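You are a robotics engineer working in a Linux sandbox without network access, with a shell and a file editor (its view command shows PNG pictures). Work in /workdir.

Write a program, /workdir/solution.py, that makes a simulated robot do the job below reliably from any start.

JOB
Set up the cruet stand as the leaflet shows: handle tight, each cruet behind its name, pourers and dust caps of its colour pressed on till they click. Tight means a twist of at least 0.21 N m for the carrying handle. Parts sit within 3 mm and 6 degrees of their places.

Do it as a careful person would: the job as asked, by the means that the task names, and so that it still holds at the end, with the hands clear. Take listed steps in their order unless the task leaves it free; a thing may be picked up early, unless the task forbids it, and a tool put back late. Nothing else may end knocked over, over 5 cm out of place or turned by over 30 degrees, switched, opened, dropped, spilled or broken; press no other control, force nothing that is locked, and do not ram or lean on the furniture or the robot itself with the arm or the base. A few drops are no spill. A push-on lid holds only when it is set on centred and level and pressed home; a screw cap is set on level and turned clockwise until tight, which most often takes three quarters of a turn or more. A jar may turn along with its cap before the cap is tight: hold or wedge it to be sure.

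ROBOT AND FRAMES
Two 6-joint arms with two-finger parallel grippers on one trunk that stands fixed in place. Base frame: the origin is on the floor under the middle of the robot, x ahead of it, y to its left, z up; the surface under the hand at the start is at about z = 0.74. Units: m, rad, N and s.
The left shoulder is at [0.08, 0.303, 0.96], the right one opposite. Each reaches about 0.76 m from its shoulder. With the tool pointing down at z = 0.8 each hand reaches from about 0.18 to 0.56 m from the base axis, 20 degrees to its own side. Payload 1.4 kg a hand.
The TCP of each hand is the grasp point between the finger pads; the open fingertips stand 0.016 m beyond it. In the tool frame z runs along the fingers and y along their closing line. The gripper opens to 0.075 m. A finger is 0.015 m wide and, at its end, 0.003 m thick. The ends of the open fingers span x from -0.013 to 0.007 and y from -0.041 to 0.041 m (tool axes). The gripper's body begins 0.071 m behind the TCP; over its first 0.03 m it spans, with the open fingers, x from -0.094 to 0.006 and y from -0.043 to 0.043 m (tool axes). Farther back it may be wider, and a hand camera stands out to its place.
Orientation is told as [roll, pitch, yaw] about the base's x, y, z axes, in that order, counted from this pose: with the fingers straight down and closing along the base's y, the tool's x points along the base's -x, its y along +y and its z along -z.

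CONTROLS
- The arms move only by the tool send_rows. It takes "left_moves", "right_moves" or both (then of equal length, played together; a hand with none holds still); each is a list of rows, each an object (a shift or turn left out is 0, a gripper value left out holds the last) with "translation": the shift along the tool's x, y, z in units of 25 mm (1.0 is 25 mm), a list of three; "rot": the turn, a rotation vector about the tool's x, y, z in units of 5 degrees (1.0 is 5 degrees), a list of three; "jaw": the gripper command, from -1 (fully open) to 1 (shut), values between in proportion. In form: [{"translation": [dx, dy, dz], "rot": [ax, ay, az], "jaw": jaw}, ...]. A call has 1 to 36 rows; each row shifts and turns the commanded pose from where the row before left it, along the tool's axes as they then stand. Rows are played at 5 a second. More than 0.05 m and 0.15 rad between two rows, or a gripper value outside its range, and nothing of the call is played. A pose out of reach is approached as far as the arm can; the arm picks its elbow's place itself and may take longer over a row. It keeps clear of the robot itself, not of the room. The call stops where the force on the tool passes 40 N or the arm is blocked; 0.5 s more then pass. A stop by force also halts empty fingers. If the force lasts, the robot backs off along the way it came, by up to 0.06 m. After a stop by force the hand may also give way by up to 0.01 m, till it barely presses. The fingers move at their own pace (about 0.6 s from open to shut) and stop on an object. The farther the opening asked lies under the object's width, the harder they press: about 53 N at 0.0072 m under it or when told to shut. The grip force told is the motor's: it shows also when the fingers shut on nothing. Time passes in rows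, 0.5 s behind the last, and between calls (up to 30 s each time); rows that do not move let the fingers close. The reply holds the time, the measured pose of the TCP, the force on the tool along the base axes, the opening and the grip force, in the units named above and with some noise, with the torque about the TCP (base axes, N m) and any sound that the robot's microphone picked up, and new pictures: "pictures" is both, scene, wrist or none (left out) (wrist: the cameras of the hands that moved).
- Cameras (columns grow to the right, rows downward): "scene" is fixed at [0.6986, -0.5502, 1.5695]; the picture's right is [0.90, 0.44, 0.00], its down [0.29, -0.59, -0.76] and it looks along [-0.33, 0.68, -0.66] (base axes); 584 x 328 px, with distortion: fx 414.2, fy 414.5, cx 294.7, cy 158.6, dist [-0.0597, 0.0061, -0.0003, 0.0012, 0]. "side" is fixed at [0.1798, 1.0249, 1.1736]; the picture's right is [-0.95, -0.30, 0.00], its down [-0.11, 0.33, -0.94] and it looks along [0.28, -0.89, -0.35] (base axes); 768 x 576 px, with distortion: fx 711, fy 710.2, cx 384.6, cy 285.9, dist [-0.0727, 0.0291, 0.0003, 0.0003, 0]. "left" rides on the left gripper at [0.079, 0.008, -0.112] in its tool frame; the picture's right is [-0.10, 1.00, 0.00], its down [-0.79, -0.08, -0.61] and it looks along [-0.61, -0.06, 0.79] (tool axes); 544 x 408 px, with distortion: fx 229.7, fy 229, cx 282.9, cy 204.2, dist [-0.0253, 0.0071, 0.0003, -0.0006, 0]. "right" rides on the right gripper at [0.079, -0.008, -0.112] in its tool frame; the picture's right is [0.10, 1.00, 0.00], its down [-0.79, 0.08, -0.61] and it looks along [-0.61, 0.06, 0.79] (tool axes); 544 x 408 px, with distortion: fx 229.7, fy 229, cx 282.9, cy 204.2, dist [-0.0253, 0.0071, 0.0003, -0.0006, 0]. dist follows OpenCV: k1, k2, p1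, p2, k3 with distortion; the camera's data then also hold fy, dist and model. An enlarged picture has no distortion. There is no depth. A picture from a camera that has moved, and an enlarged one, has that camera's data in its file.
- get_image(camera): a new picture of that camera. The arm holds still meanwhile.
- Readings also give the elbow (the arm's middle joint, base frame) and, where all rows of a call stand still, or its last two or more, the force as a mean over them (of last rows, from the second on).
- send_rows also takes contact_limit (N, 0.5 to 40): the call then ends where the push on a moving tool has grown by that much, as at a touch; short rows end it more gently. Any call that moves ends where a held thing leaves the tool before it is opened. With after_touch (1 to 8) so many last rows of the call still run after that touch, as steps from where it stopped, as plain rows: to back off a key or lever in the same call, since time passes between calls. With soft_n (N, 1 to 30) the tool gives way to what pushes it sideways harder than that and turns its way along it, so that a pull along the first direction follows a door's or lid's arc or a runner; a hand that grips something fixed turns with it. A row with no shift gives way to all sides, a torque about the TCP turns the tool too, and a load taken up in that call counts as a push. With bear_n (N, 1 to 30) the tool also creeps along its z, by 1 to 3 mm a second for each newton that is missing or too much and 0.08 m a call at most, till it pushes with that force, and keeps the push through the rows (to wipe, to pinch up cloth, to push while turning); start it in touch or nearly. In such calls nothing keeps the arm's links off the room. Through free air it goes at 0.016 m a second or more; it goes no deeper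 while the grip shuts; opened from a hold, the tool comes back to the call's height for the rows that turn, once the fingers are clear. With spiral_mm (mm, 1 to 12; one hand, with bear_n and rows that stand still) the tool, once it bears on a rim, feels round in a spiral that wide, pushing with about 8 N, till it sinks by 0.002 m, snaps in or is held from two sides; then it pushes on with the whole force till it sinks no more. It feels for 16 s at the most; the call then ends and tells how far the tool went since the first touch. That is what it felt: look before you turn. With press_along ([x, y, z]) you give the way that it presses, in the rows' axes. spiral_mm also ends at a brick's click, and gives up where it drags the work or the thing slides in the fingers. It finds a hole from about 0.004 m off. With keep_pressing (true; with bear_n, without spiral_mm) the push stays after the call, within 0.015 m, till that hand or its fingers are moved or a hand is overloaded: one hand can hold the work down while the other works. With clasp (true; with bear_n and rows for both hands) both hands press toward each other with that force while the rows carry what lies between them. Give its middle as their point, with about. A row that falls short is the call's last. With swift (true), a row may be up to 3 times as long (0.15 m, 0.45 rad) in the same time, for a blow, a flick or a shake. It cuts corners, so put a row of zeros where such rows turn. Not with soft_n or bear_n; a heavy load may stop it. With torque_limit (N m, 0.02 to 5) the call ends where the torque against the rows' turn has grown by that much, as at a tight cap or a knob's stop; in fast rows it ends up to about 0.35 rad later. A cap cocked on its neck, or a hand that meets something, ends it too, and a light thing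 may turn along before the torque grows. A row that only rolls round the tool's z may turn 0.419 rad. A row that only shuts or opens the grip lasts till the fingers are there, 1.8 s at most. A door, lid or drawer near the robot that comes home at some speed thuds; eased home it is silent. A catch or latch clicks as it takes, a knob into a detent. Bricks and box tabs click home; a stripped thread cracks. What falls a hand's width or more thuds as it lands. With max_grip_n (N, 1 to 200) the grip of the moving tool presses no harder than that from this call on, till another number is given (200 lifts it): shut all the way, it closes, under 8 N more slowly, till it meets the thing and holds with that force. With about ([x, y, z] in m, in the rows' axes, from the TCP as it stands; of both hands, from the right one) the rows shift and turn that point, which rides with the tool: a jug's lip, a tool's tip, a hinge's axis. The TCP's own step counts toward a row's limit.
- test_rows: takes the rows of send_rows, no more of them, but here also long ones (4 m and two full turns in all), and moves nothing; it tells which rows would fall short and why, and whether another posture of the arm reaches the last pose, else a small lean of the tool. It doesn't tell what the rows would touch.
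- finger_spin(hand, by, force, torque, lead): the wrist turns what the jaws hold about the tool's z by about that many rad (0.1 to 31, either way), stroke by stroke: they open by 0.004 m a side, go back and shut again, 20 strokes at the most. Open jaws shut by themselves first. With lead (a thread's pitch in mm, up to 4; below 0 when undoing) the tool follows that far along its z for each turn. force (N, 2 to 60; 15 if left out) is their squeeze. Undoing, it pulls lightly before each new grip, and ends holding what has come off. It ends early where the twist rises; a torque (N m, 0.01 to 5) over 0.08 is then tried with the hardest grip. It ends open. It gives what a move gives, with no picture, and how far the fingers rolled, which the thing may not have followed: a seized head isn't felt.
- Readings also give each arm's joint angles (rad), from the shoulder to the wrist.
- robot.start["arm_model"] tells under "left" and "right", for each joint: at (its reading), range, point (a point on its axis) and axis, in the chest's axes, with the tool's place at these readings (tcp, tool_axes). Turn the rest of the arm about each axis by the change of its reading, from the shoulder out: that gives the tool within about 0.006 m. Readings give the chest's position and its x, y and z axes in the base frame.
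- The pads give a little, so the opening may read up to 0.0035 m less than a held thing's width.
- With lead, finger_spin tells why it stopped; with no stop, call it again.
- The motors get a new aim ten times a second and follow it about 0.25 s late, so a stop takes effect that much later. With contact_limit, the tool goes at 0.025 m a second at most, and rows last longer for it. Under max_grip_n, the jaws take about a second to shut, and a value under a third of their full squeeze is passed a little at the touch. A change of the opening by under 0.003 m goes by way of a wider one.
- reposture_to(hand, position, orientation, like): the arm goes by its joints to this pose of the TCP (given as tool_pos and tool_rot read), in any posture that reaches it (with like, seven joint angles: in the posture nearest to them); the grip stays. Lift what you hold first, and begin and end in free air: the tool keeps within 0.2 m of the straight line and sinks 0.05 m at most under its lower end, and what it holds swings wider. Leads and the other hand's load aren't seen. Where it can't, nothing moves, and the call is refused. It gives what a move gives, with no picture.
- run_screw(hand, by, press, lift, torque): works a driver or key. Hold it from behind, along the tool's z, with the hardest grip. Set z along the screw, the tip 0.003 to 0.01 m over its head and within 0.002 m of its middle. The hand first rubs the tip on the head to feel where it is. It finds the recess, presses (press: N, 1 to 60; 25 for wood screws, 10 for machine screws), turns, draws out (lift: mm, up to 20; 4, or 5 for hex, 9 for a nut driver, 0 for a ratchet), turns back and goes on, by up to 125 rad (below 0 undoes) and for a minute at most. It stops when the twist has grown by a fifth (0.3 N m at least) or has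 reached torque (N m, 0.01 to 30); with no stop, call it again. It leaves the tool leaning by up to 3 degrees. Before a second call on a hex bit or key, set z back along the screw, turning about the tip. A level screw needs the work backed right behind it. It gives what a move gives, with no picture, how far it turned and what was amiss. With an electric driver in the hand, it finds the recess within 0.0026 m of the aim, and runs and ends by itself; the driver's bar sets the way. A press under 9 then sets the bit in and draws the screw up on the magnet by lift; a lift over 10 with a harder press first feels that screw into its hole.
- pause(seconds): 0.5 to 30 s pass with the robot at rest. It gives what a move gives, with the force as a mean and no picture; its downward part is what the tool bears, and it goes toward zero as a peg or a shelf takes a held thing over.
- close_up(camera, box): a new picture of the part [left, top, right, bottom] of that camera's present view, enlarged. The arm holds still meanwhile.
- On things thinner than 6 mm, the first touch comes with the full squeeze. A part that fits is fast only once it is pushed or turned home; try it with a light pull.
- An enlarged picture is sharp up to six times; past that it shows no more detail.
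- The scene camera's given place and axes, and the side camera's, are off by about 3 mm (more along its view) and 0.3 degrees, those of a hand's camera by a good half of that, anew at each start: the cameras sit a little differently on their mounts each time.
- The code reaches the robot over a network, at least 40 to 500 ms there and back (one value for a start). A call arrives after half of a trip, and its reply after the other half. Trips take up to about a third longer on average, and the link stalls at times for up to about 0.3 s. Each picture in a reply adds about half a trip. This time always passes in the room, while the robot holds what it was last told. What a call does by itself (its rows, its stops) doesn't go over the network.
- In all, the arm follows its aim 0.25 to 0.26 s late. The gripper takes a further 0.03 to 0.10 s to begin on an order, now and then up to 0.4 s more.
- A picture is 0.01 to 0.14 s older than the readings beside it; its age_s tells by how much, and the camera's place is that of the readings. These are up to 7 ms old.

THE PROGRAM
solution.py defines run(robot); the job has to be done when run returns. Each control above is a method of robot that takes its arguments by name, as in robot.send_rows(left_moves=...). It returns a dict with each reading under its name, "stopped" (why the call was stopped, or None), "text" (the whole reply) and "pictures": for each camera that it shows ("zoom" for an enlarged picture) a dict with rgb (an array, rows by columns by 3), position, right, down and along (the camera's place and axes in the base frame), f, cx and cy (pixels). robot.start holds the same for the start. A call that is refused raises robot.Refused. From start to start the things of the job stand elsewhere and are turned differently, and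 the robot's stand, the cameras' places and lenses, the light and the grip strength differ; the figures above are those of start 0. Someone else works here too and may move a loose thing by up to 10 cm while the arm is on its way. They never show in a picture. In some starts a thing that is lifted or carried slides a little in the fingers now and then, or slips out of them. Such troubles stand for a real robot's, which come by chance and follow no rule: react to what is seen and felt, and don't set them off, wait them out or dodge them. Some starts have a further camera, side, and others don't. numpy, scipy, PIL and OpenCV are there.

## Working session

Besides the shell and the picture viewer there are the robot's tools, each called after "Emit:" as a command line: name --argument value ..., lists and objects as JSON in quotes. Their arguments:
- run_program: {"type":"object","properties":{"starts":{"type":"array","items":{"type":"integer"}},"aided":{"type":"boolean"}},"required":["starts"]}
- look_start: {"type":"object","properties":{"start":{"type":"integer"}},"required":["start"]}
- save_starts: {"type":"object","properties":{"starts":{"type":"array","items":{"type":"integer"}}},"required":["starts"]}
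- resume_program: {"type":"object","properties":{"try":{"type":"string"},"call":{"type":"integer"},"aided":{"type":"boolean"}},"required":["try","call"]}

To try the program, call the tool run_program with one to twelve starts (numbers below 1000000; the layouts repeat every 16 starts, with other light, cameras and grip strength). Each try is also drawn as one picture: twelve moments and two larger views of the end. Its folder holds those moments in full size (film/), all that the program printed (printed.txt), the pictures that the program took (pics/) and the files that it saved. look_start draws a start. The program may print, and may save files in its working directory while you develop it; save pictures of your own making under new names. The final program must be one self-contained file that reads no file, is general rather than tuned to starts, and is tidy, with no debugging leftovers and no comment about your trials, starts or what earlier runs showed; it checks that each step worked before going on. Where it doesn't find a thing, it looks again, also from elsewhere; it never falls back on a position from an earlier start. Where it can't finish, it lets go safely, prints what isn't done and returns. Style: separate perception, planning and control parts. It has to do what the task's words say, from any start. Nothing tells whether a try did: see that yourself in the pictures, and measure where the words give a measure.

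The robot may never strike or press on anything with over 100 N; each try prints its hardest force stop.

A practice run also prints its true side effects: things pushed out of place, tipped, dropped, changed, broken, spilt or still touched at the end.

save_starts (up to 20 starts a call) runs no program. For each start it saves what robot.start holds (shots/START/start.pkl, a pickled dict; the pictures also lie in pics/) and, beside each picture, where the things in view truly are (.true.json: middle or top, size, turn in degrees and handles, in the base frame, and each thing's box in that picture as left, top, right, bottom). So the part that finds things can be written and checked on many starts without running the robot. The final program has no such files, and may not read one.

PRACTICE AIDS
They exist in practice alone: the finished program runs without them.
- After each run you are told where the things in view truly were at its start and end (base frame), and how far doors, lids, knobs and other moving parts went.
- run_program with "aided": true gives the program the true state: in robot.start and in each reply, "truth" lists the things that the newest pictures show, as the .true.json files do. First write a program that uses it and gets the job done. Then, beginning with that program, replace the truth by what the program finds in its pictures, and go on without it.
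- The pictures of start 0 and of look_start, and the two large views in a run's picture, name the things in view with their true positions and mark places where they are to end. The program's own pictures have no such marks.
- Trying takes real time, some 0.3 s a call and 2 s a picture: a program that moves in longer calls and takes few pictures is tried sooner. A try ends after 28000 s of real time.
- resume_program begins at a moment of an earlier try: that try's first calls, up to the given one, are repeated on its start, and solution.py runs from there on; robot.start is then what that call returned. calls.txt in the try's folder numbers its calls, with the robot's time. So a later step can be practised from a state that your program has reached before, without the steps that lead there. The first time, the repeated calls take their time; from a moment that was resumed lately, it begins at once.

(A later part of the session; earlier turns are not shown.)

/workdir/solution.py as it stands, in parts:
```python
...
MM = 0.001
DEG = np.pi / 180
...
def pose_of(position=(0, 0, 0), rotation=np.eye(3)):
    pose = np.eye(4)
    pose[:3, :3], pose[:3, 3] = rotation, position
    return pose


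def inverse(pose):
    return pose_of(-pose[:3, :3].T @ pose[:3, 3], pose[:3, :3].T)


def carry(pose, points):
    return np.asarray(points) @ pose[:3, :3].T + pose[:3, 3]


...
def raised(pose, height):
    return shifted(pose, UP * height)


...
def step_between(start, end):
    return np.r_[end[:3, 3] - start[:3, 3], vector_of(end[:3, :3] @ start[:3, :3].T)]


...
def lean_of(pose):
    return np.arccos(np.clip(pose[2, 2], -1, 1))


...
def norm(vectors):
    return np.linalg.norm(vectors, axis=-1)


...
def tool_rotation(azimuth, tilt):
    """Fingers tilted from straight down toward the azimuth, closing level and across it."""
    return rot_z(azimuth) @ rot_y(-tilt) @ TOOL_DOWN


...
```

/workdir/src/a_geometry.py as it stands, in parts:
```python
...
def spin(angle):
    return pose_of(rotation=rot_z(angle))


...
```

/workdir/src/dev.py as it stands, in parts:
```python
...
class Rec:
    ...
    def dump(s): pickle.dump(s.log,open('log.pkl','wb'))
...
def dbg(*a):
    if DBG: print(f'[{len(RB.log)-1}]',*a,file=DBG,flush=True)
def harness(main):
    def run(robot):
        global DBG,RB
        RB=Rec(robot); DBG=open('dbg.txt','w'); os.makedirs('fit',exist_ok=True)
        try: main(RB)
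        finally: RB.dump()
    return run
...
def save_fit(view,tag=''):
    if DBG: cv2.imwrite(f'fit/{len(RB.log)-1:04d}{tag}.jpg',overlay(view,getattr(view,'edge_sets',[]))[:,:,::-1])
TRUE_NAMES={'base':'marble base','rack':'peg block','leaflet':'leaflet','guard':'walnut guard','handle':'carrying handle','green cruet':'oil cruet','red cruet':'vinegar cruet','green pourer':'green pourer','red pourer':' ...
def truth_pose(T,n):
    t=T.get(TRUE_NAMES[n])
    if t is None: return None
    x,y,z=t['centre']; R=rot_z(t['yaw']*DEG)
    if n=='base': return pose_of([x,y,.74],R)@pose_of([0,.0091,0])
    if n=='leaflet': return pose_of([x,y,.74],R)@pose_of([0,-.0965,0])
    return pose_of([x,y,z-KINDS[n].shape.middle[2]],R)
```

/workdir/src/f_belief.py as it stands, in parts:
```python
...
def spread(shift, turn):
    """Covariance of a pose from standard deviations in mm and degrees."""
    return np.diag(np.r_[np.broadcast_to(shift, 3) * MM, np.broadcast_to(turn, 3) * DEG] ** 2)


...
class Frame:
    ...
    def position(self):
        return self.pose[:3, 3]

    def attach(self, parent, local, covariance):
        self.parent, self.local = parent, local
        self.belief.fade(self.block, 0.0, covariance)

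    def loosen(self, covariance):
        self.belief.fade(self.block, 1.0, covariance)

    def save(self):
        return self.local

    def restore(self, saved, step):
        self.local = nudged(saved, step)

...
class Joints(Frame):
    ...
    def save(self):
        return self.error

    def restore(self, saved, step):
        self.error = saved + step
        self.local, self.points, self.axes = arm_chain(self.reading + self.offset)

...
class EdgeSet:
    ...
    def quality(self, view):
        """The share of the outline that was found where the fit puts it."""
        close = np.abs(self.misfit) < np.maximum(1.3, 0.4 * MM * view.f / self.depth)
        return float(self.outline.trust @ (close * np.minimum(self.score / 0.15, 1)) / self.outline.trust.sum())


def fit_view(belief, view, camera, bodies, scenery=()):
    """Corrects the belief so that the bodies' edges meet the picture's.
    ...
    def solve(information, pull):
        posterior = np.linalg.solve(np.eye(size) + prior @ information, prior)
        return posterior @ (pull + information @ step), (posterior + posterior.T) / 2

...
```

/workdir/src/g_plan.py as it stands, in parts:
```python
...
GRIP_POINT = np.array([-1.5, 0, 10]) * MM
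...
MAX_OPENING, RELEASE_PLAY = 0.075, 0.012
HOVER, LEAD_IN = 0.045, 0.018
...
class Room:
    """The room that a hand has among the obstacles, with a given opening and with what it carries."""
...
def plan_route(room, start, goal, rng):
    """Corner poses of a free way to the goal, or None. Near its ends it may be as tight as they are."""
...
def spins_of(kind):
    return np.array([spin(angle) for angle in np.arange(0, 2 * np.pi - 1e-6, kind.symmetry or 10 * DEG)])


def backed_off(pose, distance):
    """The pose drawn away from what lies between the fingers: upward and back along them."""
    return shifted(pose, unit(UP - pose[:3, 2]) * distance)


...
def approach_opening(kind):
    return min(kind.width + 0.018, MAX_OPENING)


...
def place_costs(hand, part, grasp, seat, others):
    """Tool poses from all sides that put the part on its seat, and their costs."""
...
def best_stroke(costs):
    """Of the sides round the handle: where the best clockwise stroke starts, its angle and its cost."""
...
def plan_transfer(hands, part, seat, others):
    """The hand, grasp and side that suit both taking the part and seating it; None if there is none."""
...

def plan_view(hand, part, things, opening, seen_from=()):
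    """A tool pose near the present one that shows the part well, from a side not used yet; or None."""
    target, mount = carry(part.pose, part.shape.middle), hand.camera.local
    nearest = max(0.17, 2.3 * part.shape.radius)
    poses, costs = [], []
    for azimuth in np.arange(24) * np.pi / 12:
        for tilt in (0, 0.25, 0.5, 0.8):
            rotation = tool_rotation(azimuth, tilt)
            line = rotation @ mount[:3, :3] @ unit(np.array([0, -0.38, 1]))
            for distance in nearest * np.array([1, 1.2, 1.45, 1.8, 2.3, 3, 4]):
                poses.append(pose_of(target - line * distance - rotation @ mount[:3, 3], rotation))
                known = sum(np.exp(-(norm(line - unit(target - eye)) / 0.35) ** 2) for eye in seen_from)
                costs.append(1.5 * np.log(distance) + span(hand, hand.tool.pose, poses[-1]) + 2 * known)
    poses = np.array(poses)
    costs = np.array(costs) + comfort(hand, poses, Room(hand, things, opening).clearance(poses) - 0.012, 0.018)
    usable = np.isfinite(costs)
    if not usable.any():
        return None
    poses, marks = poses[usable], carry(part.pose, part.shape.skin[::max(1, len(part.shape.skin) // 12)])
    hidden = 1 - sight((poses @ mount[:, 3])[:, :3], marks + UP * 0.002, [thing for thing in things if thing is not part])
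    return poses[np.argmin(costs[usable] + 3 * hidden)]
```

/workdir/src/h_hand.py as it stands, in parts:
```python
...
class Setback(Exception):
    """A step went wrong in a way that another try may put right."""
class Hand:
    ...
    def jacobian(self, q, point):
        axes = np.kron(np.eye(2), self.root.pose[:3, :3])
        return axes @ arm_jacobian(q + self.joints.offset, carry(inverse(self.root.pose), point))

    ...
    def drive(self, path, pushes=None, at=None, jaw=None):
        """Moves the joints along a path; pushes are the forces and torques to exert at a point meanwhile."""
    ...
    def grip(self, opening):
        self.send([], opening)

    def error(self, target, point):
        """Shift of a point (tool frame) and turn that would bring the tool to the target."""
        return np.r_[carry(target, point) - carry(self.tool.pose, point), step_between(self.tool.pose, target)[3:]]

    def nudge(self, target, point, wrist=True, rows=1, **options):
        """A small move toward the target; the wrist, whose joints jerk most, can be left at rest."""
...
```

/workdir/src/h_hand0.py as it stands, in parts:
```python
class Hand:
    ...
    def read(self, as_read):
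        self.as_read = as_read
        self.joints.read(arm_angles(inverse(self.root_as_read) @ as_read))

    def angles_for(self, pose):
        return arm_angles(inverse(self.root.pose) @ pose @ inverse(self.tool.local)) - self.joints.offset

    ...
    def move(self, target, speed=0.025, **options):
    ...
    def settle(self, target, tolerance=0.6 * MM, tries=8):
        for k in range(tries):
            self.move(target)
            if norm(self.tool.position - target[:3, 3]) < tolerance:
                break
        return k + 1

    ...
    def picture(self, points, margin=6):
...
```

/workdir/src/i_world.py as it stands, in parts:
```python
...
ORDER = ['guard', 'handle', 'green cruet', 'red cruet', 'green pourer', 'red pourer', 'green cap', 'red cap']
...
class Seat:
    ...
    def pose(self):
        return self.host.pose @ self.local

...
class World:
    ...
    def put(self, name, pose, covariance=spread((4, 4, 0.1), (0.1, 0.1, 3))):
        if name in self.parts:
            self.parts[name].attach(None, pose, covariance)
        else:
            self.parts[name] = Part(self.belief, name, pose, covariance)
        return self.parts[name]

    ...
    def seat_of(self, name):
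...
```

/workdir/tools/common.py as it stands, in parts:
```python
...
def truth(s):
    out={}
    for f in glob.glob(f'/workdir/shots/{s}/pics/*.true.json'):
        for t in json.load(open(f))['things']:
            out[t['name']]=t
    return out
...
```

```bash
cd /workdir && cat >> src/i_world.py <<'EOF'

    def fit(self, view, camera, bodies, least=0.4):
        """Fits the bodies in a view, leaving out those that don't fit; gives each one's quality."""
        scenery = [*self.parts.values(), *(hand.tool for hand in self.hands if hand.camera is camera)]
        qualities = dict.fromkeys(bodies, 0.0)
        while bodies:
            saved = self.belief.save()
            found = fit_view(self.belief, view, camera, bodies, scenery)
            qualities.update(found)
            if min(found.values(), default=1) >= least:
                break
            self.belief.restore(saved)
            bodies = [body for body in found if found[body] > min(found.values())]
        return qualities

    def look(self, hand, bodies, points=None):
        if points is None:
            points = np.vstack([carry(body.pose, body.shape.skin) for body in bodies[:1]])
        doubt = np.sqrt(np.trace(self.belief.doubt(bodies[0], hand.camera, points.mean(axis=0))))
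        view = hand.picture(points, 6 + 1.5 * doubt * hand.lens.f / norm(points.mean(axis=0) - hand.camera.position))
        return self.fit(view, hand.camera, bodies)
EOF
cat > src/k_job.py <<'EOF'


# ======================================================================================
# The job, step by step
# ======================================================================================

class Job:
    def __init__(self, world):
        self.world = world

    def travel(self, hand, goal):
        load = None if hand.load is None else (hand.load.shape, hand.load.local)
        room = Room(hand, self.world.others(hand.load), hand.opening, load)
        route = plan_route(room, hand.tool.pose, goal, self.world.rng)
        if route is None:
            raise Setback('no free way for the %s hand' % hand.name)
        for corner in route:
            hand.move(corner)

    def park(self, hand):
        goal = pose_of((0.25, np.sign(hand.root.position[1]) * 0.38, 0.98), tool_rotation(0, 0))
        if norm(hand.tool.position - goal[:3, 3]) > 0.04:
            self.travel(hand, goal)

    def take_turn(self, hand):
        for other in self.world.hands:
            if other is not hand:
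                self.park(other)

    def calibrate(self, hand):
        world, base, eyes = self.world, self.world.parts['base'], []
        tips = carry(hand.tool.pose, np.array([[0, y, z] for y in (-0.05, 0.05) for z in (-0.03, 0.02)]))
        world.look(hand, [hand.tool], tips)
        for _ in range(3):
            self.travel(hand, plan_view(hand, base, world.others(), hand.opening, eyes, lowest=0.94))
            world.look(hand, [base])
            eyes.append(hand.camera.position)

    def pick(self, hand, part, grasp):
        world, kind = self.world, part.kind
        self.take_turn(hand)
        hand.grip(approach_opening(kind))
        self.travel(hand, backed_off(part.pose @ grasp, HOVER))
        for distance in (0.015, 0.0):
            part.loosen(spread((2, 2, 0.1), (0.1, 0.1, 1)))
            if world.look(hand, [part])[part] < 0.4:
                raise Setback('the %s is not where it was' % part.name)
            hand.move(backed_off(part.pose @ grasp, distance + 0.002), 0.01)
            hand.settle(backed_off(part.pose @ grasp, distance), GRIP_POINT, 1.5 * MM, 1.2 * MM, 1.5 * DEG, tries=4)
        in_hand = inverse(hand.tool.pose) @ part.pose
        hand.grip(0)
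        if abs(hand.opening - kind.width + 0.0015) > 0.003:
            raise Setback('the fingers did not close on the %s' % part.name)
        in_hand[1, 3] = 0
        hand.load = part
        part.attach(hand.tool, in_hand, spread((1.5, 0.7, 1.5), (1, 2.5, 1)))
        hand.move(raised(hand.tool.pose, kind.lift), 0.005)
        if world.look(hand, [part])[part] < 0.4:
            raise Setback('the %s is not in the hand' % part.name)

    def align(self, hand, part, seat, side, height):
        """The tool's pose that holds the part at a height over its seat."""
        return raised(seat.pose @ side, height) @ inverse(part.local)

    def watch(self, hand, part, seat):
        part.loosen(spread(0.3, 0.3))
        ring = np.array([[x, y, z] for x in (-1, 1) for y in (-1, 1) for z in (-1, 1)]) * 0.016
        points = np.vstack([carry(part.pose, part.shape.skin), seat.mouth + ring])
        bodies = [part, seat.host] + [self.world.parts[name] for name in ('base', 'guard') if self.world.parts[name] not in (part, seat.host)
                                      and (name == 'base' or self.world.parts[name].parent is not None)]
        return self.world.look(hand, bodies, points)

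    def insert(self, hand, part, seat):
        others = self.world.others(part)
        poses, costs = place_costs(hand, part, inverse(part.local), seat, others)
        first, stroke, cost = best_stroke(costs) if seat.screwed else (costs.argmin(), 0, costs.min())
        if not np.isfinite(cost):
            raise Setback('no room to seat the %s' % part.name)
        side, tip = spins_of(part.kind)[first], lambda: carry(part.local, seat.tip)
        target = lambda height: self.align(hand, part, seat, side, height)
        height = lambda: part.position[2] - seat.pose[2, 3]
        self.travel(hand, target(seat.depth + LEAD_IN))
        self.watch(hand, part, seat)
        for attempt in range(5):
            hand.settle(target(seat.depth + 0.008), tip(), 1.5 * MM, 2 * MM, tries=3)
            self.watch(hand, part, seat)
            hand.settle(target(seat.depth + 0.003), tip(), 0.7 * MM, 1.5 * MM)
            dbg('before', hand.error(target(seat.depth), tip()) * 1000)
            hand.nudge(target(seat.depth - 0.004), tip(), wrist=False, rows=3, pushes=np.zeros(6))
            dbg('entered', hand.error(target(seat.depth), tip()) * 1000)
            hand.move(target(seat.depth - 0.01), 0.003, pushes=np.zeros(6))
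            dbg('deeper', hand.error(target(seat.depth), tip()) * 1000, hand.reply[hand.name + '_force'])
            self.watch(hand, part, seat)
            dbg('seen', hand.error(target(seat.depth), tip()) * 1000)
            if height() < seat.depth - 0.004:
                break
        hand.move(target(-0.004), 0.004, pushes=np.zeros(6))
        dbg('down', hand.error(target(0), tip()) * 1000, hand.reply[hand.name + '_force'])
        self.watch(hand, part, seat)
        dbg('seen', hand.error(target(0), tip()) * 1000)
        if part.name == 'guard':
            for radius in (1, 2, 3):
                if height() > 0.003:
                    q = hand.angles_for(target(height() - 0.003))
                    hand.drive([q] * 13, [[radius * np.cos(a), radius * np.sin(a), -2, 0, 0, 0] for a in np.arange(12) * np.pi / 4] + [np.zeros(6)], part.position)
                    hand.move(target(-0.004), 0.004, pushes=np.zeros(6))
                    dbg('wiggled', hand.error(target(0), tip()) * 1000)
        if seat.clicks:
            for force in (3, 6, 10, 14, 19, 25):
                q = hand.angles_for(target(height()))
                hand.drive([q] * 3, [0, 0, -force, 0, 0, 0], part.position)
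                dbg('press', force, hand.error(target(0), tip()) * 1000, hand.reply[hand.name + '_force'], hand.sounds)
                if 'click' in hand.reply['text']:
                    break
            hand.drive([hand.joints.reading] * 3, np.zeros(6))
            self.watch(hand, part, seat)
            dbg('seen', hand.error(target(0), tip()) * 1000)
        if seat.screwed:
            self.screw(hand, part, seat, side, stroke)
        self.release(hand, part, seat)

    def screw(self, hand, part, seat, side, stroke):
        base = seat.host
        start = seat.pose @ side
        for turn in range(8):
            for angle in np.linspace(0, stroke, 5)[1:]:
                height = part.position[2] - seat.pose[2, 3]
                poses = [raised(start @ spin(-a), height) @ inverse(part.local) for a in np.linspace(angle - stroke / 4, angle, 7)[1:]]
                miss = hand.drive(hand.angles_for(np.array(poses)), [0, 0, -3, 0, 0, 0], part.position)
                torque = np.linalg.solve(hand.jacobian(hand.joints.reading, part.position).T, miss * STIFFNESS)
                dbg('turn', turn, angle / DEG, 'h', height / MM, 'miss', miss * 1000, 'wrench', torque, hand.reply[hand.name + '_moment'], hand.sounds, RB.truth['marble base']['yaw'])
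                if torque[5] < -0.25:
                    hand.drive([hand.joints.reading] * 2, np.zeros(6))
                    return
            hand.drive([hand.joints.reading] * 2, np.zeros(6))
            base.loosen(spread((0.5, 0.5, 0), (0, 0, 2)))
            self.watch(hand, part, seat)
            dbg('seen', step_between(seat.pose, part.pose) * 1000)
            held = part.local
            hand.grip(part.kind.width + RELEASE_PLAY)
            height = part.position[2] - seat.pose[2, 3]
            hand.move(raised(start, height) @ inverse(held), 0.02)
            hand.settle(raised(start, height) @ inverse(held), GRIP_POINT, 1.2 * MM, 1.5 * MM, tries=4)
            part.attach(hand.tool, inverse(hand.tool.pose) @ raised(start, height), spread(1, 1))
            hand.grip(0)

    def release(self, hand, part, seat):
        part.attach(seat.host, inverse(seat.host.pose) @ part.pose, spread(1.5, 1.5))
        hand.load = None
        hand.grip(min(part.kind.width + RELEASE_PLAY, MAX_OPENING))
        hand.move(backed_off(hand.tool.pose, HOVER), 0.008)
        self.watch(hand, part, seat)
        dbg('released', part.name, step_between(seat.local, part.local) * 1000)

    def mount(self, name):
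        world = self.world
        part, seat = world.parts[name], world.seat_of(name)
        hand, grasp = plan_transfer(world.hands, part, seat, world.others(part))
        dbg('=====', name, hand.name, 'tilt', np.pi - lean_of(grasp))
        self.pick(hand, part, grasp)
        self.insert(hand, part, seat)
EOF
python - <<'EOF'
p='/workdir/src/g_plan.py'; s=open(p).read()
s=s.replace("def plan_view(hand, part, things, opening, seen_from=()):","def plan_view(hand, part, things, opening, seen_from=(), lowest=TABLE_Z):")
s=s.replace("    usable = np.isfinite(costs)\n","    usable = np.isfinite(costs) & (poses[:, 2, 3] > lowest)\n")
open(p,'w').write(s)
EOF
cat >> src/dev.py <<'EOF'
def spy():
    fit0=World.fit
    def fit(self,view,camera,bodies,*a,**k):
        pre=[inverse(camera.pose)@b.pose for b in bodies]; c0=camera.pose
        q=fit0(self,view,camera,bodies,*a,**k)
        nm=lambda b:getattr(b,'name','fingers')
        dbg('   fit',' '.join(f'{nm(b)} {q[b]:.2f} {c0[:3,:3]@step_between(p,inverse(camera.pose)@b.pose)[:3]*1000}' for b,p in zip(bodies,pre)))
        save_fit(view)
        META[len(RB.log)-1]=dict(camera=camera.pose,bodies=[nm(b) for b in bodies],poses={n:p.pose for n,p in self.parts.items()},tools={h.name:(h.tool.pose,h.opening) for h in self.hands},q=[q[b] for b in bodies])
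        pickle.dump(META,open('meta.pkl','wb'))
        return q
    World.fit=fit
META={}
EOF
cat > src/exp4.py <<'EOF'
def main(rb):
    spy(); W=World(rb); J=Job(W); T=dict(rb.truth)
    for n in KINDS:
        p=truth_pose(T,n)
        if p is not None: W.put(n,p)
    W.put('base',W.parts['base'].pose,spread((.4,.4,.01),(.01,.01,.4)))
    for h in W.hands: J.take_turn(h); J.calibrate(h)
    for n in ORDER:
        for k in range(2):
            try: J.mount(n); break
            except Setback as e:
                dbg('SETBACK',e,rb.truth[TRUE_NAMES[n]],T[TRUE_NAMES[n]])
                if any(h.load for h in W.hands): return
                rb.get_image(camera='scene'); W.put(n,truth_pose(rb.truth,n))
        else: return
        dbg('truth',rb.truth[TRUE_NAMES[n]],rb.truth['marble base']); rb.dump()
    for h in W.hands: J.park(h)
run=harness(main)
EOF
cat > build.sh <<'EOF'
#!/bin/bash
# build.sh EXP : development build ; build.sh final : the clean program
cd /workdir
if [ "$1" = final ]; then cat src/0_head.py src/[a-z]_*.py > solution.py; else cat src/[a-z]_*.py src/dev.py src/$1.py > solution.py; fi
python -m py_compile solution.py
EOF
chmod +x build.sh; mkdir -p old; mv src/h_hand0.py src/lib0.py src/exp[123].py old/; ./build.sh exp4
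```

```text
(no output)
```

Emit:
run_program --starts '[2,6]' --aided true

```text
start 2: the program crashed; ended at 27 s after 16 calls; force stops 0; side effects: none; picture: runs/007_start2/film.png
truly, at the start (base frame, m): marble base middle [0.4, 0.064, 0.787], turned -90.0 degrees; walnut guard middle [0.28, 0.22, 0.746], turned -173.0 degrees; oil cruet middle [0.478, 0.227, 0.804], turned -35.0 degrees; vinegar cruet middle [0.288, 0.3, 0.804], turned 173.0 degrees; carrying handle middle [0.451, -0.207, 0.806], turned -93.0 degrees; green pourer middle [0.455, -0.147, 0.783], turned -93.0 degrees; green dust cap middle [0.306, 0.008, 0.751], turned -60.0 degrees; red pourer middle [0.458, -0.089, 0.783], turned -93.0 degrees; red dust cap middle [0.303, -0.106, 0.751], turned -87.0 degrees; peg block middle [0.454, -0.149, 0.754], turned -93.0 degrees; leaflet middle [0.642, 0.117, 0.873], turned -93.0 degrees
truly, at the end (base frame, m): marble base middle [0.4, 0.064, 0.787], turned -90.0 degrees; walnut guard middle [0.28, 0.22, 0.746], turned -173.0 degrees; oil cruet middle [0.478, 0.227, 0.804], turned -35.0 degrees; vinegar cruet middle [0.288, 0.3, 0.804], turned 173.0 degrees; carrying handle middle [0.451, -0.207, 0.806], turned -93.0 degrees; green pourer middle [0.455, -0.147, 0.783], turned -93.0 degrees; green dust cap middle [0.306, 0.008, 0.751], turned -60.0 degrees; red pourer middle [0.458, -0.089, 0.783], turned -93.0 degrees; red dust cap middle [0.303, -0.106, 0.751], turned -87.0 degrees; peg block middle [0.454, -0.149, 0.754], turned -93.0 degrees; long dark slat middle [0.275, -0.498, 0.749], turned -90.0 degrees; green name slat middle [0.33, -0.498, 0.749], turned -90.0 degrees; long dark slat middle [0.385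, -0.498, 0.749], turned -90.0 degrees; long dark slat middle [0.44, -0.498, 0.749], turned -90.0 degrees
Traceback (most recent call last):
  File "solution.py", line 1488, in run
    try: main(RB)
         ~~~~^^^^
  File "solution.py", line 1529, in main
    try: J.mount(n); break
         ~~~~~~~^^^
  File "solution.py", line 1461, in mount
    hand, grasp = plan_transfer(world.hands, part, seat, world.others(part))
    ^^^^^^^^^^^
TypeError: cannot unpack non-iterable NoneType object

start 6: the program crashed; ended at 38 s after 18 calls; force stops 0; side effects: none; picture: runs/007_start6/film.png
truly, at the start (base frame, m): marble base middle [0.407, 0.118, 0.787], turned -84.0 degrees; walnut guard middle [0.275, 0.263, 0.746], turned -86.0 degrees; oil cruet middle [0.464, 0.301, 0.804], turned -49.0 degrees; vinegar cruet middle [0.402, 0.389, 0.804], turned -53.0 degrees; carrying handle middle [0.431, -0.182, 0.806], turned -108.0 degrees; green pourer middle [0.45, -0.125, 0.783], turned -108.0 degrees; green dust cap middle [0.264, -0.051, 0.751], turned -60.0 degrees; red pourer middle [0.467, -0.07, 0.783], turned -108.0 degrees; red dust cap middle [0.233, 0.001, 0.751], turned -67.0 degrees; peg block middle [0.449, -0.127, 0.754], turned -108.0 degrees; leaflet middle [0.619, 0.13, 0.873], turned -90.0 degrees
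truly, at the end (base frame, m): marble base middle [0.407, 0.118, 0.787], turned -84.0 degrees; walnut guard middle [0.275, 0.263, 0.746], turned -86.0 degrees; oil cruet middle [0.464, 0.301, 0.804], turned -49.0 degrees; vinegar cruet middle [0.402, 0.389, 0.804], turned -53.0 degrees; carrying handle middle [0.431, -0.182, 0.806], turned -108.0 degrees; green pourer middle [0.45, -0.125, 0.783], turned -108.0 degrees; green dust cap middle [0.264, -0.051, 0.751], turned -60.0 degrees; red pourer middle [0.467, -0.07, 0.783], turned -108.0 degrees; red dust cap middle [0.233, 0.001, 0.751], turned -67.0 degrees; long dark slat middle [0.225, -0.448, 0.749], turned -90.0 degrees; green name slat middle [0.28, -0.448, 0.749], turned -90.0 degrees; long dark slat middle [0.335, -0.448, 0.749], turned -90.0 degrees; long dark slat middle [0.39, -0.448, 0.749], turned -90.0 degrees; long pale slat middle [0.445, -0.448, 0.749], turned -90.0 degrees; long dark slat middle [0.5, -0.448, 0.749], turned -90.0 degrees; floor board middle [0.225, -0.673, 0.747], turned -90.0 degrees
Traceback (most recent call last):
  File "solution.py", line 1488, in run
    try: main(RB)
         ~~~~^^^^
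  File "solution.py", line 1529, in main
    try: J.mount(n); break
         ~~~~~~~^^^
  File "solution.py", line 1463, in mount
    self.pick(hand, part, grasp)
    ~~~~~~~~~^^^^^^^^^^^^^^^^^^^
  File "solution.py", line 1345, in pick
    hand.grip(approach_opening(kind))
    ~~~~~~~~~^^^^^^^^^^^^^^^^^^^^^^^^
  File "solution.py", line 1182, in grip
    self.send([], opening)
    ~~~~~~~~~^^^^^^^^^^^^^
  File "solution.py", line 1139, in send
    for aim in np.clip(aims, JOINT_LOW - 0.1 * (np.arange(6) < 3), JOINT_HIGH):
               ~~~~~~~^^^^^^^^^^^^^^^^^^^^^^^^^^^^^^^^^^^^^^^^^^^^^^^^^^^^^^^^
ValueError: operands could not be broadcast together with shapes (0,) (6,) (6,)
```

```bash
cd /workdir && ls -la . src tools runs | head -80 && wc -l src/*.py
```

```text
.:
total 128
drwxr-xr-x 11 agent agent  4096 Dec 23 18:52 .
drwxr-xr-x 22 root  root   4096 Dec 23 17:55 ..
drwxr-xr-x  2 agent agent  4096 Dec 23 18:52 __pycache__
-rwxr-xr-x  1 agent agent   266 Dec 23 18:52 build.sh
drwxr-xr-x  2 agent agent  4096 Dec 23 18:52 old
drwxr-xr-x  2 agent agent  4096 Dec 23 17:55 pics
drwxr-xr-x 12 agent agent  4096 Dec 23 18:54 runs
drwxr-xr-x 18 agent agent  4096 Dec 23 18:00 shots
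-rw-r--r--  1 agent agent 75166 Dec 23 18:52 solution.py
drwxr-xr-x  2 agent agent  4096 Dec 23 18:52 src
drwxr-xr-x  3 agent agent  4096 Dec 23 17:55 start0
drwxr-xr-x  2 agent agent  4096 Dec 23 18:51 tools
drwxr-xr-x  2 agent agent  4096 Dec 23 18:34 v

runs:
total 48
drwxr-xr-x 12 agent agent 4096 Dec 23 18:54 .
drwxr-xr-x 11 agent agent 4096 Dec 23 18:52 ..
drwxr-xr-x  4 agent agent 4096 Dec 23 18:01 002_start0
drwxr-xr-x  4 agent agent 4096 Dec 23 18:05 003_start2
drwxr-xr-x  4 agent agent 4096 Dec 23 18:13 004_start2
drwxr-xr-x  4 agent agent 4096 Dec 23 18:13 004_start6
drwxr-xr-x  4 agent agent 4096 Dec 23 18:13 004_start9
drwxr-xr-x  5 agent agent 4096 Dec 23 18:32 005_start5
drwxr-xr-x  5 agent agent 4096 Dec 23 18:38 006_start2
drwxr-xr-x  5 agent agent 4096 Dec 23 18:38 006_start5
drwxr-xr-x  5 agent agent 4096 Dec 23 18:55 007_start2
drwxr-xr-x  5 agent agent 4096 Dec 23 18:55 007_start6

src:
total 108
drwxr-xr-x  2 agent agent  4096 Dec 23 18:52 .
drwxr-xr-x 11 agent agent  4096 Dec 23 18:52 ..
-rw-r--r--  1 agent agent  2146 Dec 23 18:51 a_geometry.py
-rw-r--r--  1 agent agent  2968 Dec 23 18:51 b_arm.py
-rw-r--r--  1 agent agent  9960 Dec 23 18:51 c_shapes.py
-rw-r--r--  1 agent agent  6893 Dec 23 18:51 d_parts.py
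-rw-r--r--  1 agent agent  2744 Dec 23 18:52 dev.py
-rw-r--r--  1 agent agent  8416 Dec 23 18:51 e_view.py
-rw-r--r--  1 agent agent   747 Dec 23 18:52 exp4.py
-rw-r--r--  1 agent agent  9272 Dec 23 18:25 f_belief.py
-rw-r--r--  1 agent agent 12417 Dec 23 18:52 g_plan.py
-rw-r--r--  1 agent agent  7219 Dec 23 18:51 h_hand.py
-rw-r--r--  1 agent agent  3699 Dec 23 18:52 i_world.py
-rw-r--r--  1 agent agent  8685 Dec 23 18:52 k_job.py

tools:
total 84
drwxr-xr-x  2 agent agent 4096 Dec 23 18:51 .
drwxr-xr-x 11 agent agent 4096 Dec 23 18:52 ..
-rw-r--r--  1 agent agent  732 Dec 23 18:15 a.py
-rw-r--r--  1 agent agent 7022 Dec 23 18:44 cal.py
-rw-r--r--  1 agent agent 2272 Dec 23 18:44 cal2.py
-rw-r--r--  1 agent agent  742 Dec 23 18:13 common.py
-rw-r--r--  1 agent agent 1333 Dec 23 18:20 dims.py
-rw-r--r--  1 agent agent 1799 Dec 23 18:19 err.py
-rw-r--r--  1 agent agent 2187 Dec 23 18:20 err2.py
-rw-r--r--  1 agent agent 2255 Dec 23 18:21 err3.py
-rw-r--r--  1 agent agent 2070 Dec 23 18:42 fing.py
-rw-r--r--  1 agent agent 3525 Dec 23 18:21 fit0.py
-rw-r--r--  1 agent agent  807 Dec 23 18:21 fl.py
-rw-r--r--  1 agent agent 1082 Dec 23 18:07 kin0.py
-rw-r--r--  1 agent agent  640 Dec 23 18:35 l2.py
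-rw-r--r--  1 agent agent  930 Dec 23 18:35 l3.py
-rw-r--r--  1 agent agent 1019 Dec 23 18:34 look5.py
-rw-r--r--  1 agent agent  393 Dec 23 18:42 look5b.py
-rw-r--r--  1 agent agent 1364 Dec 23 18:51 planoff.py
-rw-r--r--  1 agent agent 1251 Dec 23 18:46 stiff.py
   93 src/a_geometry.py
   60 src/b_arm.py
  181 src/c_shapes.py
  137 src/d_parts.py
   55 src/dev.py
  155 src/e_view.py
   18 src/exp4.py
  209 src/f_belief.py
  250 src/g_plan.py
  136 src/h_hand.py
   82 src/i_world.py
  161 src/k_job.py
 1537 total
```

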